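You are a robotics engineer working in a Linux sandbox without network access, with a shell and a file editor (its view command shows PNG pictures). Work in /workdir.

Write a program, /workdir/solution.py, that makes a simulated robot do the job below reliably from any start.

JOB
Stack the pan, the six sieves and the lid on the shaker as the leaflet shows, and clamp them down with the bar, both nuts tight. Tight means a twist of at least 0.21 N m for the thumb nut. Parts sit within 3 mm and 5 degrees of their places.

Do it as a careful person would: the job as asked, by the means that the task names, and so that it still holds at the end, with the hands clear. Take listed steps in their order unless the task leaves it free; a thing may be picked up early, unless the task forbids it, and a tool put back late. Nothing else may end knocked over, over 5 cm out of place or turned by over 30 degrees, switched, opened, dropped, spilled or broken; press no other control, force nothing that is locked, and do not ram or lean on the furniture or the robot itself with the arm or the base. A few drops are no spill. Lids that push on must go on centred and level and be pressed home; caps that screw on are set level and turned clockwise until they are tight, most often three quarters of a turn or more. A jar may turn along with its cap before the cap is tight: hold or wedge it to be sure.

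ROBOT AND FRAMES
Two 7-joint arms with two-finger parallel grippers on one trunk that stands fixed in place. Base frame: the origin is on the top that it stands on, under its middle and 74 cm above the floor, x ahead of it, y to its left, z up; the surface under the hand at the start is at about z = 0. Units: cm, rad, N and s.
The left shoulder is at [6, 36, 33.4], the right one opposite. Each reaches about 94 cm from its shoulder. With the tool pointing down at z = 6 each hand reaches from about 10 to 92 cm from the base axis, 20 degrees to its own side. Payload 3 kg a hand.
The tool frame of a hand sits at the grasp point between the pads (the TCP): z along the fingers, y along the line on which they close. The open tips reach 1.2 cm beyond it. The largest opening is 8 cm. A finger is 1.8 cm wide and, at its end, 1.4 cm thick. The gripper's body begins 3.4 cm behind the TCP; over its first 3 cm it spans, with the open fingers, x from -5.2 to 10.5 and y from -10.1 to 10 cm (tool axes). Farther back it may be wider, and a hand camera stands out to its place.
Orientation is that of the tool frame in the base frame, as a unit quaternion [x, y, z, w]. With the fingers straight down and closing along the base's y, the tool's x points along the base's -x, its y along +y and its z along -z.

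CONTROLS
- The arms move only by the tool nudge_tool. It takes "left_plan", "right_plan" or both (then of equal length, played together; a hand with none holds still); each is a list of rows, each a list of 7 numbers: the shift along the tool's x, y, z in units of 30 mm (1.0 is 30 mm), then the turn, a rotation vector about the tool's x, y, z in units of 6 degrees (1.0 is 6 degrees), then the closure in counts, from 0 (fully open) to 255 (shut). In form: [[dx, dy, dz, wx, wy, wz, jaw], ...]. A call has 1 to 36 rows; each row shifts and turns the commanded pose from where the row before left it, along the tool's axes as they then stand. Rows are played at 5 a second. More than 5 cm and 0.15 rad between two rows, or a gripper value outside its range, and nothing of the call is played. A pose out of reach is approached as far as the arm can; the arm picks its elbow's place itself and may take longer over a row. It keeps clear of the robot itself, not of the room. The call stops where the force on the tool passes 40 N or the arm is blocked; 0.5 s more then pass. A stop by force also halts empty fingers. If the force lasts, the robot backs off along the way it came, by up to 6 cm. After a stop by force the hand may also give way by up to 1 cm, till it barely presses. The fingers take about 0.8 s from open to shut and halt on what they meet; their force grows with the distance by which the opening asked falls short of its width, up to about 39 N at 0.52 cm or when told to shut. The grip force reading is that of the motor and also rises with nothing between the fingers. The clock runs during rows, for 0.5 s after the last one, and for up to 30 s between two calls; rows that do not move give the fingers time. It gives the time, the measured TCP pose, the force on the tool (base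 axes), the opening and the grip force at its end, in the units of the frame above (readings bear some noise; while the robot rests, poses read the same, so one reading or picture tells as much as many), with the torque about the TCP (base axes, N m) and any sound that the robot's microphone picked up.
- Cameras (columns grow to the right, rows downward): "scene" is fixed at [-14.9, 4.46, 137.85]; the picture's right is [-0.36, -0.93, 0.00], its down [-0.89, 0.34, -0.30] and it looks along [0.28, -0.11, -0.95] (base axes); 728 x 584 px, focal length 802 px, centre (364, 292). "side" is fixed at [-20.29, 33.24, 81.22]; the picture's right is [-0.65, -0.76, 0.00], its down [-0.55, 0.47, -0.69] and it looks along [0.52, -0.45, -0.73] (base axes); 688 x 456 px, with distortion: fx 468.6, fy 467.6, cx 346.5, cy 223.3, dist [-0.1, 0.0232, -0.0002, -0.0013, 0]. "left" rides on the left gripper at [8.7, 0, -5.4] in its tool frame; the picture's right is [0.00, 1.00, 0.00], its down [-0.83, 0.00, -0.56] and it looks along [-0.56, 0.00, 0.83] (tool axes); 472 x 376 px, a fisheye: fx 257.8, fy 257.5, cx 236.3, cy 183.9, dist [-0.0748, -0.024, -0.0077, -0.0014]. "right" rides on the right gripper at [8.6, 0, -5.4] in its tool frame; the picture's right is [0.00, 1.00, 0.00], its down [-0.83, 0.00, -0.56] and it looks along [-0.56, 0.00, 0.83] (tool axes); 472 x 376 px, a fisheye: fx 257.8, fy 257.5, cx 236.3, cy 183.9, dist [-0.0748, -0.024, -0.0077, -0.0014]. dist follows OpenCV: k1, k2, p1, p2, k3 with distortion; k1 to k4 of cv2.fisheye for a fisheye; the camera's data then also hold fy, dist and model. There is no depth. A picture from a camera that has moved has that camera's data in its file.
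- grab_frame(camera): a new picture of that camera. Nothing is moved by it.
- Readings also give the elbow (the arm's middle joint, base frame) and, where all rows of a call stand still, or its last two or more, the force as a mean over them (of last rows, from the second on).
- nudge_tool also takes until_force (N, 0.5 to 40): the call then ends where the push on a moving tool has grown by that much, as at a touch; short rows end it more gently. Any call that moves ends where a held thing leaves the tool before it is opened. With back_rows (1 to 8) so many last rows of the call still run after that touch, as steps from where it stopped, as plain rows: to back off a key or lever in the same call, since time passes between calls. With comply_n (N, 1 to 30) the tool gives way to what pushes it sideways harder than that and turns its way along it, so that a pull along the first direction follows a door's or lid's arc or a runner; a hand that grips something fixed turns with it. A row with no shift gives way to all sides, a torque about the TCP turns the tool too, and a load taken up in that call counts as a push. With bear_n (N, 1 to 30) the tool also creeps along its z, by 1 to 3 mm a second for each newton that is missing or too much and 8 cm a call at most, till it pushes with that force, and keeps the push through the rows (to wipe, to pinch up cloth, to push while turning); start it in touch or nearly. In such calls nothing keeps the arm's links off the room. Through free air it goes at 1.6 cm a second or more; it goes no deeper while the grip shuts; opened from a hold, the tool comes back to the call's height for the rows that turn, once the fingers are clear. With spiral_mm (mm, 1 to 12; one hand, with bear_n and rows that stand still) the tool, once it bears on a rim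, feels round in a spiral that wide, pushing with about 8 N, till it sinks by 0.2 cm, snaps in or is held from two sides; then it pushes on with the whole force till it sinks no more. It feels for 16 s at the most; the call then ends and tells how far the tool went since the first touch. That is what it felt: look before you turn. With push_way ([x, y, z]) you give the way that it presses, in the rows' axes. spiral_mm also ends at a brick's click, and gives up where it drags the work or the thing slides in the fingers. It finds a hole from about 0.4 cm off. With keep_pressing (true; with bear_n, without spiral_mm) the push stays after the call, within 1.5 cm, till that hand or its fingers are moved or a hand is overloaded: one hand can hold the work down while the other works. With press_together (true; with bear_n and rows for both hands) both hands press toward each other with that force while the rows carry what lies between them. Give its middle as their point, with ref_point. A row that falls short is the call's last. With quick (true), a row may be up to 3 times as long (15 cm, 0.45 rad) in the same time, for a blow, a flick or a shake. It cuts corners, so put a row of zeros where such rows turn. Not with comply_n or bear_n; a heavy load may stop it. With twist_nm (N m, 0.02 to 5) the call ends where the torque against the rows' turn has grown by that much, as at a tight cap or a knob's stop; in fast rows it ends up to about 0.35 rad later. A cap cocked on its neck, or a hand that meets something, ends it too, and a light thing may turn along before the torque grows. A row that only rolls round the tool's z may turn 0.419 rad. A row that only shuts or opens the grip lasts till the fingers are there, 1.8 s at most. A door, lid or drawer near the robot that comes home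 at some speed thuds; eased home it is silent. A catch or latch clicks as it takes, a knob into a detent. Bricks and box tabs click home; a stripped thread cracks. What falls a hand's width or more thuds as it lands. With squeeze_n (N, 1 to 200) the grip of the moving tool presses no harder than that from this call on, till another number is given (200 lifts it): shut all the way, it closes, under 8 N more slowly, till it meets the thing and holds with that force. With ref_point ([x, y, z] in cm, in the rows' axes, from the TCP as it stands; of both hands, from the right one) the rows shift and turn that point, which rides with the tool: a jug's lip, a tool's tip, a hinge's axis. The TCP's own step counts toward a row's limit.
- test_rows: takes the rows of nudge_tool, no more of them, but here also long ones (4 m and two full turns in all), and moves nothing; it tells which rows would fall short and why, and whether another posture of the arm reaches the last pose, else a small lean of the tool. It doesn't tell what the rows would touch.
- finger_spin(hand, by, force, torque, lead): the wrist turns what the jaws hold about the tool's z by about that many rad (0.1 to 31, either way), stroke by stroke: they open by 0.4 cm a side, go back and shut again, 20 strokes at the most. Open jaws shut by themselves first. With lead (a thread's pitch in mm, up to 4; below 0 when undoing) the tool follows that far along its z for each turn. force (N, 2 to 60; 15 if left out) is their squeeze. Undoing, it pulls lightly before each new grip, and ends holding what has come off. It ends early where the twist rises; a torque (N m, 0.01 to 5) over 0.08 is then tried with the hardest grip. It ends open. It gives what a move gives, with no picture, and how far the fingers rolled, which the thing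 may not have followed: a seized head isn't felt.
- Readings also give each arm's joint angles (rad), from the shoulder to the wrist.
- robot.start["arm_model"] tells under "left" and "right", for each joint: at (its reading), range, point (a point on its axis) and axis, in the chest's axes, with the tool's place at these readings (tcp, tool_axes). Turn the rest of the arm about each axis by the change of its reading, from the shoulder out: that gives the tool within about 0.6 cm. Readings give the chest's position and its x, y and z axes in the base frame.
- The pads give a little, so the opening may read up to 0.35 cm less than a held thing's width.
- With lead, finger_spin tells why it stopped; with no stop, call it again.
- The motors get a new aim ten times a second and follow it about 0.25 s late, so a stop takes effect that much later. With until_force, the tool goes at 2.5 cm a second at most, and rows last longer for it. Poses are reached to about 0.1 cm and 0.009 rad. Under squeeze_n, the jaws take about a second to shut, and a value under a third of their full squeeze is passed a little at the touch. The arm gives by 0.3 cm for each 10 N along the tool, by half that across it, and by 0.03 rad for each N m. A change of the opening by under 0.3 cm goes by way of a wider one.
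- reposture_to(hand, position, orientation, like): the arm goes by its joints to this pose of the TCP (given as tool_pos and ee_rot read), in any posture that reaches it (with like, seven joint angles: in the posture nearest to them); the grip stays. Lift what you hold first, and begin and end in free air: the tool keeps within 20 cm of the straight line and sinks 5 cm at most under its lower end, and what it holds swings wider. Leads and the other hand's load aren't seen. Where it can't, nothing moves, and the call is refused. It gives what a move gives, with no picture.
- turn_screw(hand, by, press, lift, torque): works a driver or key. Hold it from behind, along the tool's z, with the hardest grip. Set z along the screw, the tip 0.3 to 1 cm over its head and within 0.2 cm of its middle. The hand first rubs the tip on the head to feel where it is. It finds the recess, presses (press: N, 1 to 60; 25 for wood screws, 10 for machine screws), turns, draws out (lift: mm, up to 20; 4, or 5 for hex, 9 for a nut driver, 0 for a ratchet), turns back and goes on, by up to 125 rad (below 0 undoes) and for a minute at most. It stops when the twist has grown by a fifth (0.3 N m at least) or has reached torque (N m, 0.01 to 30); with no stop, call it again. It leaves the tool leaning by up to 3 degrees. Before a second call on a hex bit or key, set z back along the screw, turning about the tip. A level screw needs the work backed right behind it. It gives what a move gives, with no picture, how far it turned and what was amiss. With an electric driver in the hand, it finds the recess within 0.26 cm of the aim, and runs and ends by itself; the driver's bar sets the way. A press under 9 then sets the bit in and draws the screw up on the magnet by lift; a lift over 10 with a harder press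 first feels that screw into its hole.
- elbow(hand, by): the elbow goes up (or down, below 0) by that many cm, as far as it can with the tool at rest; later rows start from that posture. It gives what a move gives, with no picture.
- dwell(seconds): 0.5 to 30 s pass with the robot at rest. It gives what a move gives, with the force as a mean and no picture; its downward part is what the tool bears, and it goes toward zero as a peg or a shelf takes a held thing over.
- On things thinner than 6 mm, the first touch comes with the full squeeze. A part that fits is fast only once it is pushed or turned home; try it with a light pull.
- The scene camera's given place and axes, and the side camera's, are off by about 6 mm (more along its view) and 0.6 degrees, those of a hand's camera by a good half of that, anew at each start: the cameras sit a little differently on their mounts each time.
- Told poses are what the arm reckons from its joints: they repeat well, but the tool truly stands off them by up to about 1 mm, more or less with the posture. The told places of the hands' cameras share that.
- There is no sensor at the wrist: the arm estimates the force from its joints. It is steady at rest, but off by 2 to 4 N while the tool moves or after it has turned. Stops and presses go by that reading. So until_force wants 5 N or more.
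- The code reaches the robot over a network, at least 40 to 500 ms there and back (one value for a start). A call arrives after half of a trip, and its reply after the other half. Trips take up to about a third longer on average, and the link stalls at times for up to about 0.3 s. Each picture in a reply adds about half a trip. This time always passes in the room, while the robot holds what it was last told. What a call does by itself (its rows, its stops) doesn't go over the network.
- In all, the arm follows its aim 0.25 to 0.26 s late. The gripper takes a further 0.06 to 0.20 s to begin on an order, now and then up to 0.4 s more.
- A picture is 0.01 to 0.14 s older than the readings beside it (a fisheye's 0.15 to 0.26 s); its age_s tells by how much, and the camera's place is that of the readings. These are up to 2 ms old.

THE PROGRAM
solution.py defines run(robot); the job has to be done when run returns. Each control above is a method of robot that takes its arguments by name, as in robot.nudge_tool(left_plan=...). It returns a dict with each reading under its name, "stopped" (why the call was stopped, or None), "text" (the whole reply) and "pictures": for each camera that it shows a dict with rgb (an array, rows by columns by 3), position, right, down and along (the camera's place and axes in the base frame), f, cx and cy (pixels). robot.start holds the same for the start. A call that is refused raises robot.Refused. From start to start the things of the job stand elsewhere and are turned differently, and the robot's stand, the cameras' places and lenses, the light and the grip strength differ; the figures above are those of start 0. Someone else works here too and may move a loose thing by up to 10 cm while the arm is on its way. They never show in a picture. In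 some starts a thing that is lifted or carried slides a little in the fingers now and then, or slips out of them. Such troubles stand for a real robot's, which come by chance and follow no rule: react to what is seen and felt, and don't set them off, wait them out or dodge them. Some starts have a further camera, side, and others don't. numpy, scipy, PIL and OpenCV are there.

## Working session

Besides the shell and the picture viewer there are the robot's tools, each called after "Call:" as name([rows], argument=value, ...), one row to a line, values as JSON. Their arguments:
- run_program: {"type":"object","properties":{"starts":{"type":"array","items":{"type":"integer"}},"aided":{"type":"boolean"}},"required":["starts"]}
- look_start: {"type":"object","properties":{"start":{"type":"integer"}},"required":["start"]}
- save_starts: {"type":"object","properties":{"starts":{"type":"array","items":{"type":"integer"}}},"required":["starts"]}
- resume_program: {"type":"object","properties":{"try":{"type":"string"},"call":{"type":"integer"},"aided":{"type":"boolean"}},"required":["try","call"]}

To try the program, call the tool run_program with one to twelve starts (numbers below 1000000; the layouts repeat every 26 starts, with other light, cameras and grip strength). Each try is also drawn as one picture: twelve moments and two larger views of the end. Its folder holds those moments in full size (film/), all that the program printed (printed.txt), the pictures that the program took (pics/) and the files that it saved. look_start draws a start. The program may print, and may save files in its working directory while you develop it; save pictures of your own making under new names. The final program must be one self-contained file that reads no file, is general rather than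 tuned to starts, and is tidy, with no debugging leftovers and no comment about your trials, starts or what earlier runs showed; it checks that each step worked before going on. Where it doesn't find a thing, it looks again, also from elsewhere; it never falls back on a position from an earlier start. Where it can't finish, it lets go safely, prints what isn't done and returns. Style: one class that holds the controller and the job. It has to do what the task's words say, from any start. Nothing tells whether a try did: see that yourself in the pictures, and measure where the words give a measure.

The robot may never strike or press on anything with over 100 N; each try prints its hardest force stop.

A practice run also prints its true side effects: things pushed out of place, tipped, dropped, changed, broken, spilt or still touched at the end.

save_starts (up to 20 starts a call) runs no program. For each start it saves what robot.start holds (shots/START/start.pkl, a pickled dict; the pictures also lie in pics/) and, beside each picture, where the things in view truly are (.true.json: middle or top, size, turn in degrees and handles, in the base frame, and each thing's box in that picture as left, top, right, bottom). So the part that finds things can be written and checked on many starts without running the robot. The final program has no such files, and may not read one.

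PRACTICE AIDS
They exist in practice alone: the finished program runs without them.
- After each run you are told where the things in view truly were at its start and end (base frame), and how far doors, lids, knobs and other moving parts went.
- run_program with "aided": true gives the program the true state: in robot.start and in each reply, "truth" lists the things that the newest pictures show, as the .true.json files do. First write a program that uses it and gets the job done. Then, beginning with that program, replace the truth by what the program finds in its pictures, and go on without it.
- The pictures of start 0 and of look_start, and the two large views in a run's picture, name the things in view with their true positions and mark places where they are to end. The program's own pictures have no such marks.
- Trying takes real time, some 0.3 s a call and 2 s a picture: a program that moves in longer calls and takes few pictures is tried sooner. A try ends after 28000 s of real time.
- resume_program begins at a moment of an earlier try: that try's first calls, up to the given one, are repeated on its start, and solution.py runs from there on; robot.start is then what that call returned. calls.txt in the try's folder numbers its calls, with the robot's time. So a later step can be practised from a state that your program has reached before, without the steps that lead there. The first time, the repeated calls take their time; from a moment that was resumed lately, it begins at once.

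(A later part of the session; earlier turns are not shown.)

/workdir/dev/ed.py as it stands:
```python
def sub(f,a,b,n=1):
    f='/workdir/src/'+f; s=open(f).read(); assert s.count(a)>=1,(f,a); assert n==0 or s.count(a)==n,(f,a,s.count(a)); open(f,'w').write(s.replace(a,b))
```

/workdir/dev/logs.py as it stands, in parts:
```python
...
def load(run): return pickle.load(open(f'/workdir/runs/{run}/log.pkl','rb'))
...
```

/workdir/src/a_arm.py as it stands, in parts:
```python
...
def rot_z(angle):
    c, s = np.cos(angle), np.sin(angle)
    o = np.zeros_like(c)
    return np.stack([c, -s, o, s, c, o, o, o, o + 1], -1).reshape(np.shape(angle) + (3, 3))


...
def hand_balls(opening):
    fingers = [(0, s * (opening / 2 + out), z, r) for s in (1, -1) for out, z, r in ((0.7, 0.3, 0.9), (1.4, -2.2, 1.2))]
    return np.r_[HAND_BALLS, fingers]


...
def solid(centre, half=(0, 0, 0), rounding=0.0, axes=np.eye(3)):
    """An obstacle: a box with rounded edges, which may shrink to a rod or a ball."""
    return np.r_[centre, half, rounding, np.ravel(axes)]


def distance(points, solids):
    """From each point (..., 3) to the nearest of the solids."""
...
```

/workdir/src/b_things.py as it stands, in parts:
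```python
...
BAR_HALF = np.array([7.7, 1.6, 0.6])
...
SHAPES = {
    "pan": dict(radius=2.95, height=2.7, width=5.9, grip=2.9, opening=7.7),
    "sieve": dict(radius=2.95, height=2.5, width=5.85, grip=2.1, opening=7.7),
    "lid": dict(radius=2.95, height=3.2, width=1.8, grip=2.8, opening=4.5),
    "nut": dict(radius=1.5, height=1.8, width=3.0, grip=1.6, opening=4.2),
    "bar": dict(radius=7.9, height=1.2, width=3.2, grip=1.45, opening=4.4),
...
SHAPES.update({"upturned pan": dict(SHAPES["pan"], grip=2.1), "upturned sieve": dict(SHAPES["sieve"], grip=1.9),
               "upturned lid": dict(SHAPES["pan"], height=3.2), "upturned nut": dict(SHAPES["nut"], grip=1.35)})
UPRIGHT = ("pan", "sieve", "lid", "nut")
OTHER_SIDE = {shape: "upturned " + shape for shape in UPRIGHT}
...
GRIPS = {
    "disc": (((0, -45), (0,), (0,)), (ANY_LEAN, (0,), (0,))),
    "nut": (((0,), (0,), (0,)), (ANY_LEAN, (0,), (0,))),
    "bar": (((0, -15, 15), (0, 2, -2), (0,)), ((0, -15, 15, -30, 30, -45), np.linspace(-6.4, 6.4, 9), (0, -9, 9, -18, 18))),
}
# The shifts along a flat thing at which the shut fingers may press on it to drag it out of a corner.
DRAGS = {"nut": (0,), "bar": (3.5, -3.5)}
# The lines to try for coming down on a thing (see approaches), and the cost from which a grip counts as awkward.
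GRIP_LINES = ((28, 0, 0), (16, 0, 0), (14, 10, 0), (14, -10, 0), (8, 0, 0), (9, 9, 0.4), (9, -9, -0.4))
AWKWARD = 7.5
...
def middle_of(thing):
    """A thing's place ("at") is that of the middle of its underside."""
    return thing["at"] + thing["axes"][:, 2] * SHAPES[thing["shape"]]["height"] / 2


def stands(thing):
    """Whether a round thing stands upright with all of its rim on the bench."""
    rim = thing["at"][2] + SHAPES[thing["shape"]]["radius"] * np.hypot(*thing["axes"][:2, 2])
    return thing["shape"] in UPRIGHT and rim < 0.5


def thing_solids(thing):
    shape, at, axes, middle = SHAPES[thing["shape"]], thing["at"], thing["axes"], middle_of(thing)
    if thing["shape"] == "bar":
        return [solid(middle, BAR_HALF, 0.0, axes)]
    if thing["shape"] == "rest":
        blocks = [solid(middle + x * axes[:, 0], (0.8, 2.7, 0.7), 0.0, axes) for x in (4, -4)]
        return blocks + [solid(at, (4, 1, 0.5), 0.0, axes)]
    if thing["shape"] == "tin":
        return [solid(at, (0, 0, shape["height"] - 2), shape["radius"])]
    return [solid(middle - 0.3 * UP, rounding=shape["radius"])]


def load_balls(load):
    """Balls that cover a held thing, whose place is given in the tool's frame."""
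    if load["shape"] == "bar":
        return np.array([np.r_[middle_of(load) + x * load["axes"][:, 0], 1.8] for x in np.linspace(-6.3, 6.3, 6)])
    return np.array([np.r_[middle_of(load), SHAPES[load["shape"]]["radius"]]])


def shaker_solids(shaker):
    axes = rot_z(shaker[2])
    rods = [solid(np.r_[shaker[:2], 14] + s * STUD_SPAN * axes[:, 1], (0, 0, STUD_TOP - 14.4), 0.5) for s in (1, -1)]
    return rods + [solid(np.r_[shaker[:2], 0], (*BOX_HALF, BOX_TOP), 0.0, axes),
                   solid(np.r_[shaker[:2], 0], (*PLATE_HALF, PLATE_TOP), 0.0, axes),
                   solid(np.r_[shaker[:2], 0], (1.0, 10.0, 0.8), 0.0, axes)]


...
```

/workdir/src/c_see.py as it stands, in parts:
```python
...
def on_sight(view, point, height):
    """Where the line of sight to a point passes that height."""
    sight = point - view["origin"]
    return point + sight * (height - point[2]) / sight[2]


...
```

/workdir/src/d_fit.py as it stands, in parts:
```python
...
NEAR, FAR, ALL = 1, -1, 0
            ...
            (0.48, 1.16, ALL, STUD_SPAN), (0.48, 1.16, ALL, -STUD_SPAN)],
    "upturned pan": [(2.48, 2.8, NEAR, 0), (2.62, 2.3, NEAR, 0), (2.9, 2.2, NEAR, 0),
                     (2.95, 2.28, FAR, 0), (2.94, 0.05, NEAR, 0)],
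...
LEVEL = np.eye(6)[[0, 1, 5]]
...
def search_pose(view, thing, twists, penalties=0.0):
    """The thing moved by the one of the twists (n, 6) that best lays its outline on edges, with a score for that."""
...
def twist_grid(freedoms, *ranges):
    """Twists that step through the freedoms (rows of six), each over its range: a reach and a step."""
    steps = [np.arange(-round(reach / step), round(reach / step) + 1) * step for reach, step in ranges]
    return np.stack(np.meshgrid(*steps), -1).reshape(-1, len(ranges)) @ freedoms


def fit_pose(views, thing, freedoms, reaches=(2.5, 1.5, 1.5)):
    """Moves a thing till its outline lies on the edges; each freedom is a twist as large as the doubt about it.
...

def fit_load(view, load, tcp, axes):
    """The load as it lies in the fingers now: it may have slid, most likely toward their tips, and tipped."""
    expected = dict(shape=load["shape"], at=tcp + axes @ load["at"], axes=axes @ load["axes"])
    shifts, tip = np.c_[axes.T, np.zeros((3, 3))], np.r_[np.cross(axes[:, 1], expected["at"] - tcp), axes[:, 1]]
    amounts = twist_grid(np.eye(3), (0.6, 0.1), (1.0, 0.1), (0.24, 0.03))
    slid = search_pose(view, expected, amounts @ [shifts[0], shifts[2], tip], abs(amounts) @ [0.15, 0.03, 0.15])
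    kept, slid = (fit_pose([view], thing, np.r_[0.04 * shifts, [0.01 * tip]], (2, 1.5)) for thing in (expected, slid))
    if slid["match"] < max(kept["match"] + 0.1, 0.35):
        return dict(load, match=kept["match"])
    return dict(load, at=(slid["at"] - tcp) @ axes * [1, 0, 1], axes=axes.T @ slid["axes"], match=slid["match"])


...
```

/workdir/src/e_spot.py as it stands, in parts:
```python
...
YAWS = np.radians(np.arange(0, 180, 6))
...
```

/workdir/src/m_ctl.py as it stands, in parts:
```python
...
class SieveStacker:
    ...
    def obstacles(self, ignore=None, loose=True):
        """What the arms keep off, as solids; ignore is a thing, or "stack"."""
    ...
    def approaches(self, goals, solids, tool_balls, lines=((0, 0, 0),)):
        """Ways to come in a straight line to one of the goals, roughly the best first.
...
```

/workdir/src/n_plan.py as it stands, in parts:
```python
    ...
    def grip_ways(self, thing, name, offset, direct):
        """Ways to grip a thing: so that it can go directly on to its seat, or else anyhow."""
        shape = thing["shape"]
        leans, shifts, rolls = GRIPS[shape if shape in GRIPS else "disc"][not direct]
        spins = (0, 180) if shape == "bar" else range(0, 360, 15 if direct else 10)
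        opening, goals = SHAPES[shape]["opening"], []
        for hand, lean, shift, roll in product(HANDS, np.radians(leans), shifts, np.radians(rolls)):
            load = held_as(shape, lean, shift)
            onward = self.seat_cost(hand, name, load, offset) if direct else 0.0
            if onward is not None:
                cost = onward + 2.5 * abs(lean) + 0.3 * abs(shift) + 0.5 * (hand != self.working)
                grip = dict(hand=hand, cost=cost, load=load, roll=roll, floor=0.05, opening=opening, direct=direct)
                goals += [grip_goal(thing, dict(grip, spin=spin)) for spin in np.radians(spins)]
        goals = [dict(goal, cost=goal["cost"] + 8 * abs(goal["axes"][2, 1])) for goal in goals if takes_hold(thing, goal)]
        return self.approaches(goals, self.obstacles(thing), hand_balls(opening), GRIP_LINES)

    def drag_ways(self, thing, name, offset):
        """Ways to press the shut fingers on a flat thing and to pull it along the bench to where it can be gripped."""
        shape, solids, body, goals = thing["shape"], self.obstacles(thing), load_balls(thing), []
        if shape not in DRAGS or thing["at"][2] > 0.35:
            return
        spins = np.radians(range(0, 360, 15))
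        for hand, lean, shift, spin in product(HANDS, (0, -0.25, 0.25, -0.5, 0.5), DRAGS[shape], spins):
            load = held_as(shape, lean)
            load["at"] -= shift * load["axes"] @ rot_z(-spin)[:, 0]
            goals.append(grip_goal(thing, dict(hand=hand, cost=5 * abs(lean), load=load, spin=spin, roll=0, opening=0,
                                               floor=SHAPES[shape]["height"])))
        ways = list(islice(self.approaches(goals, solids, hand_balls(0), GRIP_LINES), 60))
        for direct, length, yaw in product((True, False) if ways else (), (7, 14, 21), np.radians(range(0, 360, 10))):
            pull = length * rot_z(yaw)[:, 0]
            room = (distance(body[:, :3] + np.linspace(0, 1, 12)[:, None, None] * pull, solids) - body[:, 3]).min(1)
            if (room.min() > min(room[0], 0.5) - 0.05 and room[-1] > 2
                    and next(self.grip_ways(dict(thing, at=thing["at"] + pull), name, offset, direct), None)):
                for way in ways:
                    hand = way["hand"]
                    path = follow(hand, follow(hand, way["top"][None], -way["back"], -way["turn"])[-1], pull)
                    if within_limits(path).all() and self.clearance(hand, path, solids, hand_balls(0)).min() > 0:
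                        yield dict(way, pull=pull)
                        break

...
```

View /workdir/runs/047_start117/film.png

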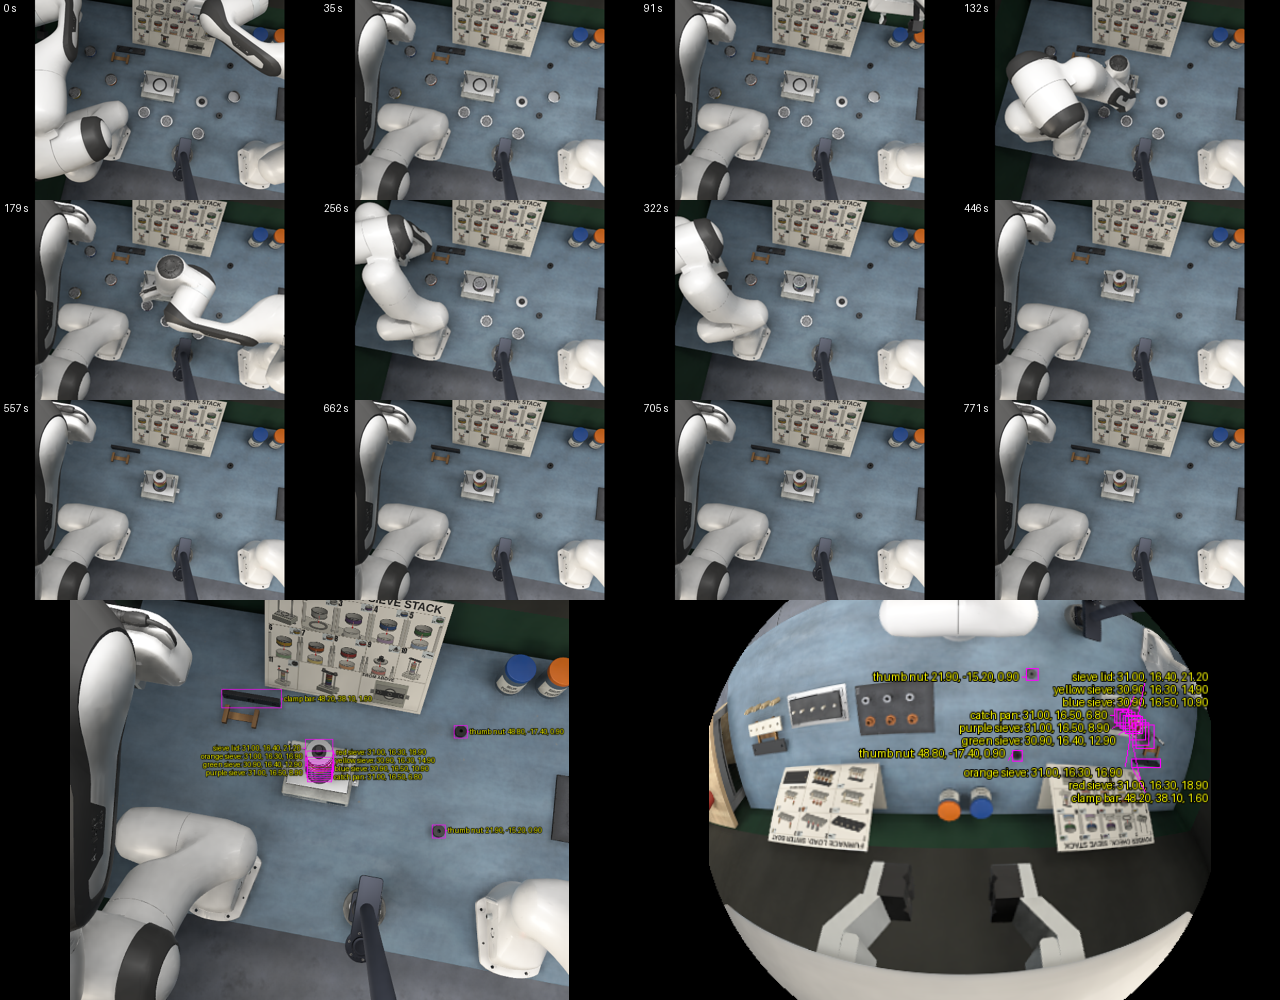

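```bash
cd /workdir/dev; cat > d26.py <<'E'
from logs import *
L=load('047_start117')
ims=[cv2.resize((255*(L[k]['pic']['rgb']/255.)**.6).astype(np.uint8)[:,:,::-1],None,fx=1.3,fy=1.3,interpolation=cv2.INTER_CUBIC) for k in (52,56,64,65,69,70)]
cv2.imwrite('/workdir/v/edge1.png',np.vstack([np.hstack(ims[:3]),np.hstack(ims[3:])]))
E
python d26.py; cat drops2.py; cat flips.py | head -50; cat mkres.py res.py
```

```text
def PREP(J):
    """drop parts onto / next to other things, then let the program recover and fetch them"""
    g=np.random.default_rng(int(J.state['pictures']['scene']['rgb'].sum()))
    def run():
        J.locate_shaker()
        for k in list(g.permutation(len(STEPS)))*2:
            name,offset=STEPS[k]
            if J.state['clock']>1300: break
            if name=='bar': continue
            key('===',name,J.robot.n)
            try:
                hand=J.fetch(name,offset)
                others=[t for t in J.things if t['shape'] in('sieve','pan','lid','rest','bar') and 20<t['at'][0]<48 and abs(t['at'][1])<40]
                for _ in range(8):
                    t=others[g.integers(len(others))]; at=t['at']*[1,1,0]+g.uniform(1,4.5)*rot_z(g.uniform(0,6.28))[:,0]+g.uniform(8,26)*UP
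                    goals=[dict(hand=hand,point=at,axes=tool_axes(y,g.choice([0,0,.4,-.6])),cost=0) for y in np.radians(range(0,360,45))]
                    if J.reach(J.approaches(goals,J.obstacles(),J.tool_balls(hand))) or not J.held[hand]: break
                if J.held[hand]:
                    J.let_go(hand,8.0); J.fell_at=J.pose(hand)[0]
                key('LET FALL',J.fell_at.round(1),'on',t['name'])
                hand=J.fetch(name,offset); J.set_aside(hand)
            except Stuck as e: key('STUCK',e)
    J.run=run

def PREP(J):
    g=np.random.default_rng(int(J.state['pictures']['scene']['rgb'].sum()))
    def run():
        J.locate_shaker()
        for name in g.permutation(['pan','lid','nut',SIEVES[g.integers(6)]]):
            name=str(name); key('===',name,J.robot.n)
            thing=J.find(name); J.forget(thing); J.fell_at=thing['at']+g.uniform(-3,3,3); J.recover(name)
            thing=J.find(name); way=J.reach(J.grip_ways(thing,name,0,False))
            if not way or not J.take(thing,way): key('no take'); continue
            hand=way['hand']; J.held[hand]['thing']=dict(thing,fallen=True); n=J.robot.n
            J.turn_over(hand); key('FLIPPED',n,hand,round(np.degrees(way['load']['lean'])),{h:x and x['shape'] for h,x in J.held.items()})
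            for h in HANDS: J.set_aside(h)
            J.recover(name)
    J.run=run
"""python mkres.py RUN K : writes dev/res.py, which restores the state of log entry K; prints the call to resume at"""
from c4 import *
import base64
run,k=sys.argv[1],int(sys.argv[2]); J,L=state(run,k); l=L[k]
J.things=[dict(t,misses=0,reads=0) for t in J.things]
mounts={c:([m['mount'] for m in L if m['cam']==c] or [np.zeros(6)])[-1] for c in ('left','right','scene')}
mounts['scene']=([m['mount'] for m in L[1:] if m['cam']=='scene'] or [np.zeros(6)])[-1]
S=dict(shaker=J.shaker,shaker_for=J.shaker_for,fixtures=J.fixtures,things=J.things,placed=J.placed,mounts=mounts,opening=l['opening'])
open('res.py','w').write(f'''
import base64
def PREP(J):
    global STEPS
    J.__dict__.update(pickle.loads(base64.b64decode({base64.b64encode(pickle.dumps(S))!r})))
    J.locate_shaker=lambda:None; done=len(J.placed); inst=J.install; cnt=[0]
    def install(n,o):
        cnt[0]+=1
        if cnt[0]>done: inst(n,o)
    J.install=install
''')
print(l['call'],l['tag'],J.placed,l['held'])

import base64
def PREP(J):
    global STEPS
    J.__dict__.update(pickle.loads(base64.b64decode(b'gASV3g8AAAAAAAB9lCiMBnNoYWtlcpSMFm51bXB5Ll9jb3JlLm11bHRpYXJyYXmUjAxfcmVjb25zdHJ1Y3SUk5SMBW51bXB5lIwHbmRhcnJheZSTlEsAhZRDAWKUh5RSlChLAUsDhZRoBYwFZHR5cGWUk5SMAmY4lImIh5RSlChLA4wBPJROTk5K/////0r/////SwB0lGKJQxjhrL0SsfA+QOZ2On7DUQzAaBcgZ5/Icj+UdJRijApzaGFrZXJfZm9ylH2UKIwEbGVmdJRoBGgHSwCFlGgJh5RSlChLAUsDhZRoEYlDGCkKibaP8T5ARmYfBghHDMDgy9Z3fUpwP5R0lGKMBXJpZ2h0lGgEaAdLAIWUaAmHlFKUKEsBSwOFlGgRiUMYyJV7kFX7PkAoGYae9vQLwGgFbVyueGs/lHSUYnWMCGZpeHR1cmVzlF2UKGgEaAdLAIWUaAmHlFKUKEsBSxCFlGgOjAJmOJSJiIeUUpQoSwNoEk5OTkr/////Sv////9LAHSUYolDgAAAAAAAAAAAAAAAAAAAAAAAAAAAAADwPwAAAAAAAAAAAAAAAAAAAAAAAAAAAAAAADMzMzMzMxdAAAAAAAAA8D8AAAAAAAAAAAAAAAAAAAAAAAAAAAAAAAAAAAAAAADwPwAAAAAAAAAAAAAAAAAAAAAAAAAAAAAAAAAAAAAAAPA/lHSUYmgEaAdLAIWUaAmHlFKUKEsBSxCFlGguiUOAAAAAAAAAAAAAAAAAAAAAAAAAAAAAABRAAAAAAAAAAAAAAAAAAAAAAAAAAAAAAAAAAAAAAAAAEEAAAAAAAADwPwAAAAAAAAAAAAAAAAAAAAAAAAAAAAAAAAAAAAAAAPA/AAAAAAAAAAAAAAAAAAAAAAAAAAAAAAAAAAAAAAAA8D+UdJRiaARoB0sAhZRoCYeUUpQoSwFLEIWUaC6JQ4AAAAAAAAAAwAAAAAAAAAAAmpmZmZmZIkBmZmZmZmYhQDMzMzMzMwNAAAAAAAAA4D8AAAAAAADgPwAAAAAAAPA/AAAAAAAAAAAAAAAAAAAAAAAAAAAAAAAAAAAAAAAA8D8AAAAAAAAAAAAAAAAAAAAAAAAAAAAAAAAAAAAAAADwP5R0lGJoBGgHSwCFlGgJh5RSlChLAUsQhZRoLolDgAAAAAAAACPAAAAAAAAAAAAAAAAAAABOQAAAAAAAAAAAAAAAAAAAAAAAAAAAAABJQAAAAAA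AAARAzjLsmTul7z8AAAAAAAAAAAuWDOBiAMO/AAAAAAAAAAAAAAAAAADwPwAAAAAAAAAAC5YM4GIAwz8AAAAAAAAAAM4y7Jk7pe8/lHSUYmgEaAdLAIWUaAmHlFKUKEsBSxCFlGguiUOAGFULvWnpPkAmx0jts0cFQAAAAAAAACxAAAAAAAAAAAAAAAAAAAAAADMzMzMzMyNAAAAAAAAA4D8AAAAAAADwPwAAAAAAAAAAAAAAAAAAAAAAAAAAAAAAAAAAAAAAAPA/AAAAAAAAAAAAAAAAAAAAAAAAAAAAAAAAAAAAAAAA8D+UdJRiaARoB0sAhZRoCYeUUpQoSwFLEIWUaC6JQ4CqBHBo+Pc+QDxtb7rOeiPAAAAAAAAALEAAAAAAAAAAAAAAAAAAAAAAMzMzMzMzI0AAAAAAAADgPwAAAAAAAPA/AAAAAAAAAAAAAAAAAAAAAAAAAAAAAAAAAAAAAAAA8D8AAAAAAAAAAAAAAAAAAAAAAAAAAAAAAAAAAAAAAADwP5R0lGJoBGgHSwCFlGgJh5RSlChLAUsQhZRoLolDgOGsvRKx8D5A5nY6fsNRDMAAAAAAAAAAAAAAAAAAABxAAAAAAAAAIUAAAAAAAAASQAAAAAAAAAAAEEnI8un/7z8L9o8Wm8hyvwAAAAAAAAAAC/aPFpvIcj8QScjy6f/vPwAAAAAAAAAAAAAAAAAAAAAAAAAAAAAAAAAAAAAAAPA/lHSUYmgEaAdLAIWUaAmHlFKUKEsBSxCFlGguiUOA4ay9ErHwPkDmdjp+w1EMwAAAAAAAAAAAzczMzMzMEkDNzMzMzMweQDMzMzMzMxZAAAAAAAAAAAAQScjy6f/vPwv2jxabyHK/AAAAAAAAAAAL9o8Wm8hyPxBJyPLp/+8/AAAAAAAAAAAAAAAAAAAAAAAAAAAAAAAAAAAAAAAA8D+UdJRiaARoB0sAhZRoCYeUUpQoSwFLEIWUaC6JQ4DhrL0SsfA+QOZ2On7DUQzAAAAAAAAAAAAAAAAAAADwPwAAAAAAACRAmpmZmZmZ6T8AAAAAAAAAABBJyPLp/+8/C/aPFpvIcr8AAAAAAAAAAAv2jxabyHI/EEnI8un/7z8AAAAAAAAAAAAAAAAAAAAAAAAAAAAAAAAAAAAAAADwP5R0lGJoBGgHSwCFlGgJh5RSlChLAUsQhZRoLolDgJy1VyIWPmVAAAAAAAAAAAAAAAAAAAAAAAAAAAAAAFlAAAAAAADAckAAAAAAAMByQAAAAAAAAAAAAAAAAAAA8D8AAAAAAAAAAAAAAAAAAAAAAAAAAAAAAAAAAAAAAADwPwAAAAAAAAAAAAAAAAAAAAAAAAAAAAAAAAAAAAAAAPA/lHSUYmgEaAdLAIWUaAmHlFKUKEsBSxCFlGguiUOAAAAAAAAAAAAkFgfyuE5jQAAAAAAAAAAAAAAAAADAckAAAAAAAABZQAAAAAAAwHJAAAAAAAAAAAAAAAAAAADwPwAAAAAAAAAAAAAAAAAAAAAAAAAAAAAAAAAAAAAAAPA/AAAAAAAAAAAAAAAAAAAAAAAAAAAAAAAAAAAAAAAA8D+UdJRiaARoB0sAhZRoCYeUUpQoSwFLEIWUaC6JQ4A4a69ELHxQQLfT8RuOolrAAAAAAAAAAAAAAAAAAABJQAAAAAAAAElAAAAAAAAAJEAAAAAAAAAAAAAAAAAAAPA/AAAAAAAAAAAAAAAAAAAAAAAAAAAAAAAAAAAAAAAA8D8AAAAAAAAAAAAAAAAAAAAAAAAAAAAAAAAAAAAAAADwP5R0lGJoBGgHSwCFlGgJh5RSlChLAUsQhZRoLolDgDhrr0QsvFhA3On4DUcRYMAAAAAAAAAAAAAAAAAAAElAAAAAAAAASUAAAAAAAAA8QAAAAAAAAAAAAAAAAAAA8D8AAAAAAAAAAAAAAAAAAAAAAAAAAAAAAAAAAAAAAADwPwAAAAAAAAAAAAAAAAAAAAAAAAAAAAAAAAAAAAAAAPA/lHSUYmgEaAdLAIWUaAmHlFKUKEsBSxCFlGguiUOAkP65P/vKUEDYicJboqQQwFEYgzPZcB1AAAAAAAAAJEAAAAAAAAA1QGZmZmZmZjBAAAAAAAAA8D/ywvixTtfpP84VPVyV6qE/SljHbFHX4j/elSTSK/Scv0cpIqD7+u8/KBvlu1Iclb+sGX8bRtrivwAAAAAAAAAAiwJPgVzb6T+UdJRiZYwGdGhpbmdzlF2UKH2UKIwFc2hhcGWUjAN0aW6UjAJhdJRoBGgHSwCFlGgJh5RSlChLAUsDhZRoEYlDGAAAAAAAQFBAAAAAAABASMAAAAAAAAAAAJR0lGKMBGF4ZXOUaARoB0sAhZRoCYeUUpQoSwFLA0sDhpRoEYlDSAAAAAAAAPA/AAAAAAAAAIA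AAAAAAAAAAAAAAAAAAAAAAAAAAAAA8D8AAAAAAAAAAAAAAAAAAAAAAAAAAAAAAAAAAAAAAADwP5R0lGKMBW1hdGNolEc/8AAAAAAAAIwFdm90ZXOUfZSMBGJsdXKUaAKMBnNjYWxhcpSTlGguQwgzCrBH74LhP5SGlFKUjAlzaWdodGluZ3OUSweMBG5hbWWUaISMBm1pc3Nlc5RLAIwFcmVhZHOUSwB1fZQoaIOMA251dJRohWgEaAdLAIWUaAmHlFKUKEsBSwOFlGgRiUMYNbT+Xdu5QEBA7R6CNUUswAAAAAAAAAAAlHSUYmiMaARoB0sAhZRoCYeUUpQoSwFLA0sDhpRoEYlDSAAAAAAAAPA/AAAAAAAAAAAAAAAAAAAAAAAAAAAAAAAAAAAAAAAA8D8AAAAAAAAAAAAAAAAAAAAAAAAAAAAAAAAAAAAAAADwP5R0lGKMBWRvdWJ0lGgEaAdLAIWUaAmHlFKUKEsBSwZLBoaUaBGJQiABAABnGQl12SdaP/IgJ3F+sPy+AAAAAAAAAAAAAAAAAAAAAAAAAAAAAAAAAAAAAAAAAADtICdxfrD8vt3lyUwMaFs/AAAAAAAAAAAAAAAAAAAAAAAAAAAAAAAAAAAAAAAAAAAAAAAAAAAAAAAAAAAAAAAAAAAAAAAAAAAAAAAAAAAAAAAAAAAAAAAAAAAAAAAAAAAAAAAAAAAAAAAAAAAAAAAAAAAAAAAAAAAAAAAAAAAAAAAAAAAAAAAAAAAAAAAAAAAAAAAAAAAAAAAAAAAAAAAAAAAAAAAAAAAAAAAAAAAAAAAAAAAAAAAAAAAAAAAAAAAAAAAAAAAAAAAAAAAAAAAAAAAAAAAAAAAAAAAAAAAAAAAAAAAAAAAAAAAAAAAAAACUdJRiaJNHP+wHkvc8Wm9olH2UaJZomGguQwg7IEquDWPMP5SGlFKUaJxLE2idaKGMBm1pc3Nlc5RLAGifSwB1fZQoaIOMBHJlc3SUaIVoBGgHSwCFlGgJh5RSlChLAUsDhZRoEYlDGAAAAAAAgEVAAAAAAAAAM0AAAAAAAAAAAJR0lGJojGgEaAdLAIWUaAmHlFKUKEsBSwNLA4aUaBGJQ0gHXBQzJqaRPAAAAAAAAPC/AAAAAAAAAAAAAAAAAADwPwdcFDMmppE8AAAAAAAAAAAAAAAAAAAAAAAAAAAAAAAAAAAAAAAA8D+UdJRiaJNHP/AAAAAAAABolH2UaJZomGguQwj1UnOU5WjEP5SGlFKUaJxLLWidaLtonksAaJ9LAHVljAZwbGFjZWSUXZQojANwYW6UjAZwdXJwbGWUjARibHVllIwFZ3JlZW6UjAZ5ZWxsb3eUjAZvcmFuZ2WUjANyZWSUjANsaWSUjANiYXKUaKFljAZtb3VudHOUfZQojARsZWZ0lGgEaAdLAIWUaAmHlFKUKEsBSwaFlGgRiUMwF1QwWE5jsj+PNHA3WAqwP45MiO6lsL4/lI6YXVnqab/9BnOe9P0UPyhciW5YbjO/lHSUYowFcmlnaHSUaARoB0sAhZRoCYeUUpQoSwFLBoWUaBGJQzDTzehEwFTLP4R0K7R/OtC/cx4HQderfb+E+aG14CV3v+6l0NRsqlK/4kvJSbKdeL+UdJRijAVzY2VuZZRoBGgHSwCFlGgJh5RSlChLAUsGhZRoEYlDMPb/KFu2KdW/K0xOPAuQwz9P+hoR4QS2vwAAAAAAAAAAAAAAAAAAAAAAAAAAAAAAAJR0lGJ1jAdvcGVuaW5nlH2UKGgYR0ARmZmZmZmaaB9HQBDMzMzMzM11dS4=')))
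    J.locate_shaker=lambda:None; done=len(J.placed); inst=J.install; cnt=[0]
    def install(n,o):
        cnt[0]+=1
        if cnt[0]>done: inst(n,o)
    J.install=install
```

View /workdir/v/edge1.png

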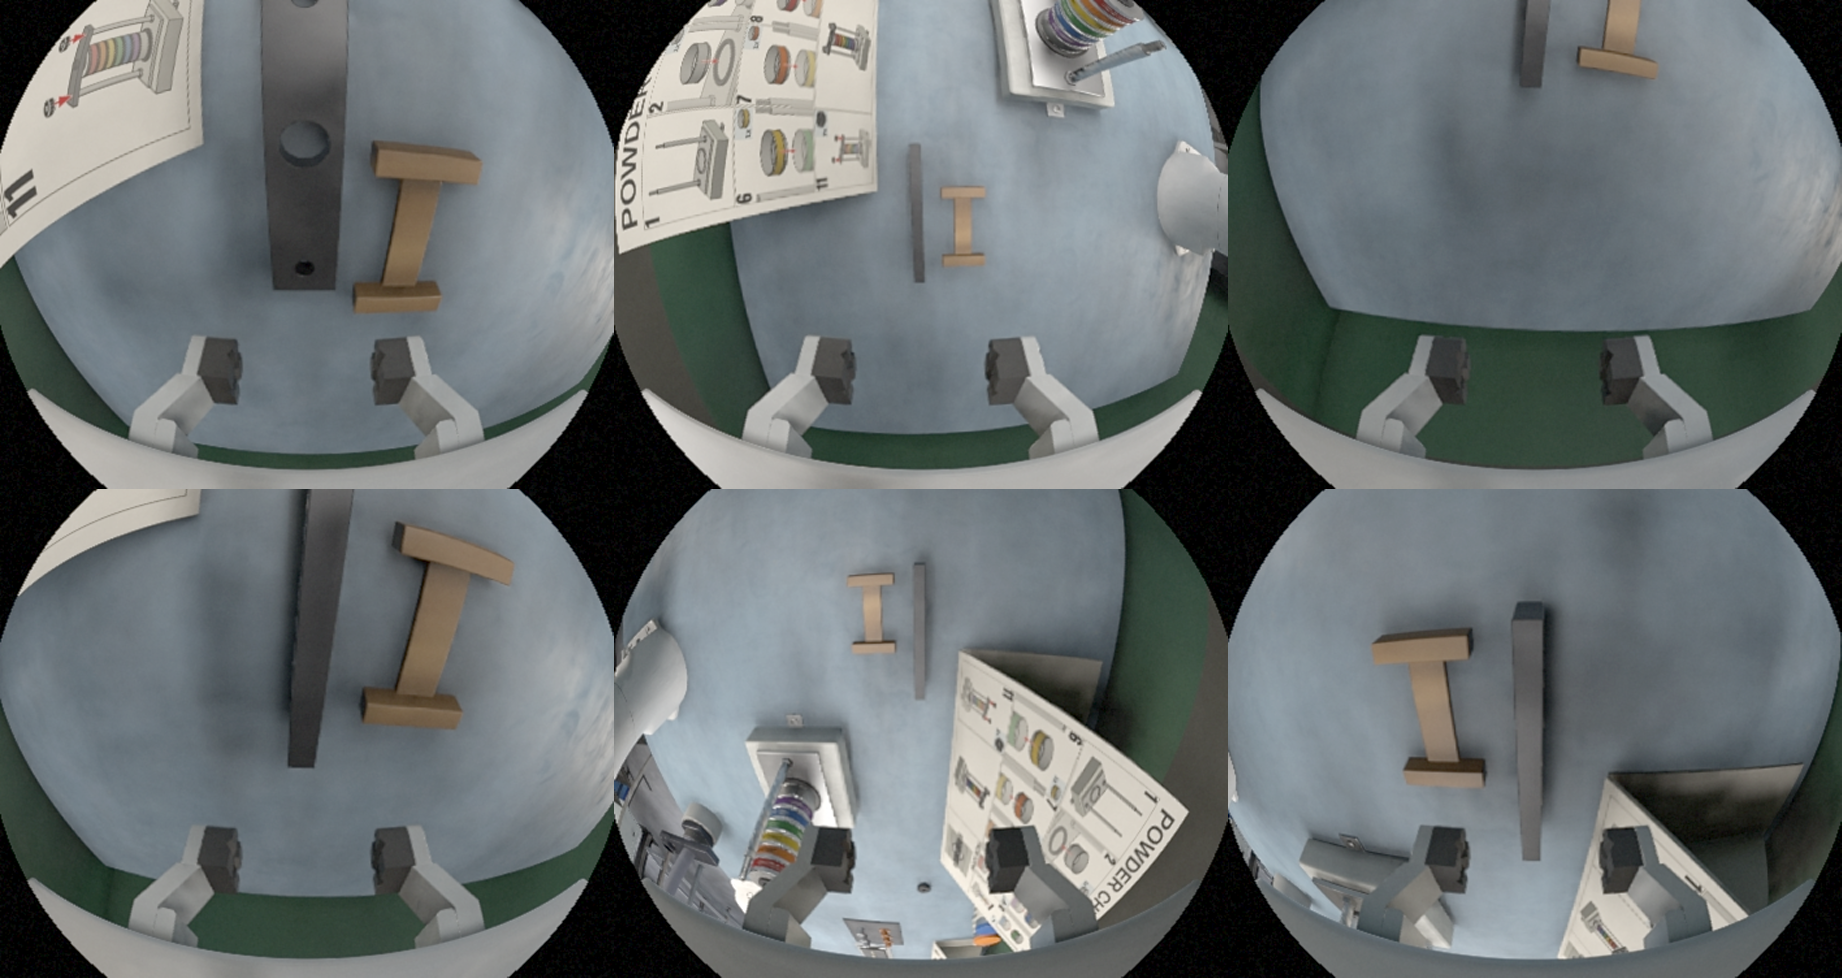

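```bash
cd /workdir/dev; cat ed.py; cat > e1.py <<'E'
from ed import sub
# ---- approach lines
sub('b_things.py','''GRIP_LINES = ((28, 0, 0), (16, 0, 0), (14, 10, 0), (14, -10, 0), (8, 0, 0), (9, 9, 0.4), (9, -9, -0.4))''',
'''GRIP_LINES = ((28, 0, 0), (16, 0, 0), (14, 10, 0), (14, -10, 0), (8, 0, 0), (9, 9, 0.4), (9, -9, -0.4),
              (6, 6, 0.2), (6, -6, -0.2), (5, 9, 0.3), (5, -9, -0.3), (5, 0, 0))''')
sub('b_things.py','''def shaker_solids(shaker):''','''def moves_freely(thing, shift, solids):
    """Whether a thing keeps off the solids as it is shifted, or at least comes no nearer to them than it is."""
    balls = load_balls(thing)
    room = (distance(balls[:, :3] + np.linspace(0, 1, 12)[:, None, None] * shift, solids) - balls[:, 3]).min(1)
    return room.min() > min(room[0], 0.5) - 0.1


def shaker_solids(shaker):''')
sub('n_plan.py','''        return self.approaches(goals, self.obstacles(thing), hand_balls(opening), GRIP_LINES)
''','''        ways = self.approaches(goals, solids, hand_balls(opening), GRIP_LINES)
        return (way for way in ways if moves_freely(thing, way["back"], solids))
''')
sub('n_plan.py','''        spins = (0, 180) if shape == "bar" else range(0, 360, 15 if direct else 10)
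        opening, goals = SHAPES[shape]["opening"], []''','''        spins = (0, 180) if shape in BARS else range(0, 360, 15 if direct else 10)
        opening, solids, goals = SHAPES[shape]["opening"], self.obstacles(thing), []''')
sub('n_plan.py','''            room = (distance(body[:, :3] + np.linspace(0, 1, 12)[:, None, None] * pull, solids) - body[:, 3]).min(1)
            if (room.min() > min(room[0], 0.5) - 0.05 and room[-1] > 2
''','''            if (moves_freely(thing, pull, solids) and (distance(body[:, :3] + pull, solids) - body[:, 3]).min() > 2
''')
# ---- the bar on its edge
sub('b_things.py','''               "upturned lid": dict(SHAPES["pan"], height=3.2), "upturned nut": dict(SHAPES["nut"], grip=1.35)})
''','''               "upturned lid": dict(SHAPES["pan"], height=3.2), "upturned nut": dict(SHAPES["nut"], grip=1.35),
               "bar on edge": dict(SHAPES["bar"], height=3.2, width=1.2, grip=2.6)})
BARS = ("bar", "bar on edge")
''')
sub('b_things.py','''    """Whether a round thing stands upright with all of its rim on the bench."""''','''    """Whether a thing lies the right way up with all of its rim on the bench."""''')
sub('b_things.py','''    return thing["shape"] in UPRIGHT and rim < 0.5''','''    return thing["shape"] in (*UPRIGHT, "bar") and rim < 0.5''')
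sub('b_things.py','''    if thing["shape"] == "bar":
        return [solid(middle, BAR_HALF, 0.0, axes)]''','''    if thing["shape"] in BARS:
        return [solid(middle, (BAR_HALF[0], shape["width"] / 2, shape["height"] / 2), 0.0, axes)]''')
sub('b_things.py','''    if load["shape"] == "bar":''','''    if load["shape"] in BARS:''')
sub('b_things.py','''# The shifts along a flat thing''','''GRIPS["bar on edge"] = GRIPS["bar"]
# The shifts along a flat thing''')
sub('d_fit.py','''    "upturned pan": [''','''    "bar on edge": [((7.69, 0.6), 0.0, NEAR, 0), ((7.69, 0.6), 3.17, FAR, 0)],
    "upturned pan": [''')
sub('d_fit.py','''def fit_load(''','''def fit_fallen_bar(views, centre):
    """Fits the bar near centre, which may lie raised, aslant or on its edge."""
    fits, soft, heights = [], [softened(view) for view in views], (0.6, 1.6, 2.6, 4.0, 5.5, 7.5)
    shifts, free = twist_grid(LEVEL[:2], (4, 0.25), (4, 0.25)), np.diag([0.7, 0.7, 0.7, 0.15, 0.15, 0.15])
    for view in soft[1:]:
        flat = max((search_pose(view, dict(shape=shape, at=centre * [1, 1, 0], axes=rot_z(yaw)), shifts)
                    for shape, yaw in product(BARS, YAWS)), key=lambda guess: guess["score"])
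        flat, guesses = fit_pose([view], flat, np.diag([0.3, 0.3, 0.05]) @ LEVEL, (4, 2)), []
        for ups, shape, roll in product(product(heights, repeat=2), BARS, (-0.5, 0.0, 0.5)):
            tip, tail = (on_sight(view, middle_of(flat) + end * BAR_HALF[0] * flat["axes"][:, 0], up)
                         for end, up in zip((1, -1), ups))
            x, y, z = tip - tail
            axes = Rotation.from_euler("ZYX", (np.arctan2(y, x), -np.arctan2(z, np.hypot(x, y)), roll)).as_matrix()
            guess = dict(shape=shape, at=(tip + tail - SHAPES[shape]["height"] * axes[:, 2]) / 2, axes=axes)
            guesses.append(search_pose(soft, guess, twist_grid(np.c_[axes.T[:2], np.zeros((2, 3))], (1.5, 0.5), (0.6, 0.3))))
        guesses.sort(key=lambda guess: -guess["score"])
        fits += [fit_pose(views, guess, free, (6, 4, 2.5, 1.5)) for guess in guesses[:6]]
    return max(fits, key=lambda fit: fit["match"])


def fit_load(''')
E
grep -n 'search_pose(' ../src/*.py
```

```text
def sub(f,a,b,n=1):
    f='/workdir/src/'+f; s=open(f).read(); assert s.count(a)>=1,(f,a); assert n==0 or s.count(a)==n,(f,a,s.count(a)); open(f,'w').write(s.replace(a,b))
../src/d_fit.py:86:def search_pose(view, thing, twists, penalties=0.0):
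../src/d_fit.py:133:    return fit_pose([view], search_pose(view, thing, twist_grid(LEVEL[:2], (reach, step), (reach, step))), 0.3 * LEVEL[:2])
../src/d_fit.py:142:    return fit_pose([view], search_pose(view, guess, twists), 0.3 * LEVEL[:2])
../src/d_fit.py:150:        guess = search_pose(view, guess, twist_grid(LEVEL, (0.75, 0.15), (0.75, 0.15), (0.075, 0.015)))
../src/d_fit.py:169:            guesses = [search_pose(soft, dict(shape=side, at=at - axes[:, 2] * size["height"] / 2, axes=axes), shifts)
../src/d_fit.py:182:    slid = search_pose(view, expected, amounts @ [shifts[0], shifts[2], tip], abs(amounts) @ [0.15, 0.03, 0.15])
../src/d_fit.py:205:            seen = search_pose(view, shaker, twist_grid(LEVEL[:2], (reach, 0.1), (reach, 0.1)))
../src/p_job.py:206:                for guess in (fit_level(view, part, 0.3), search_pose(view, part, lifts))]
```

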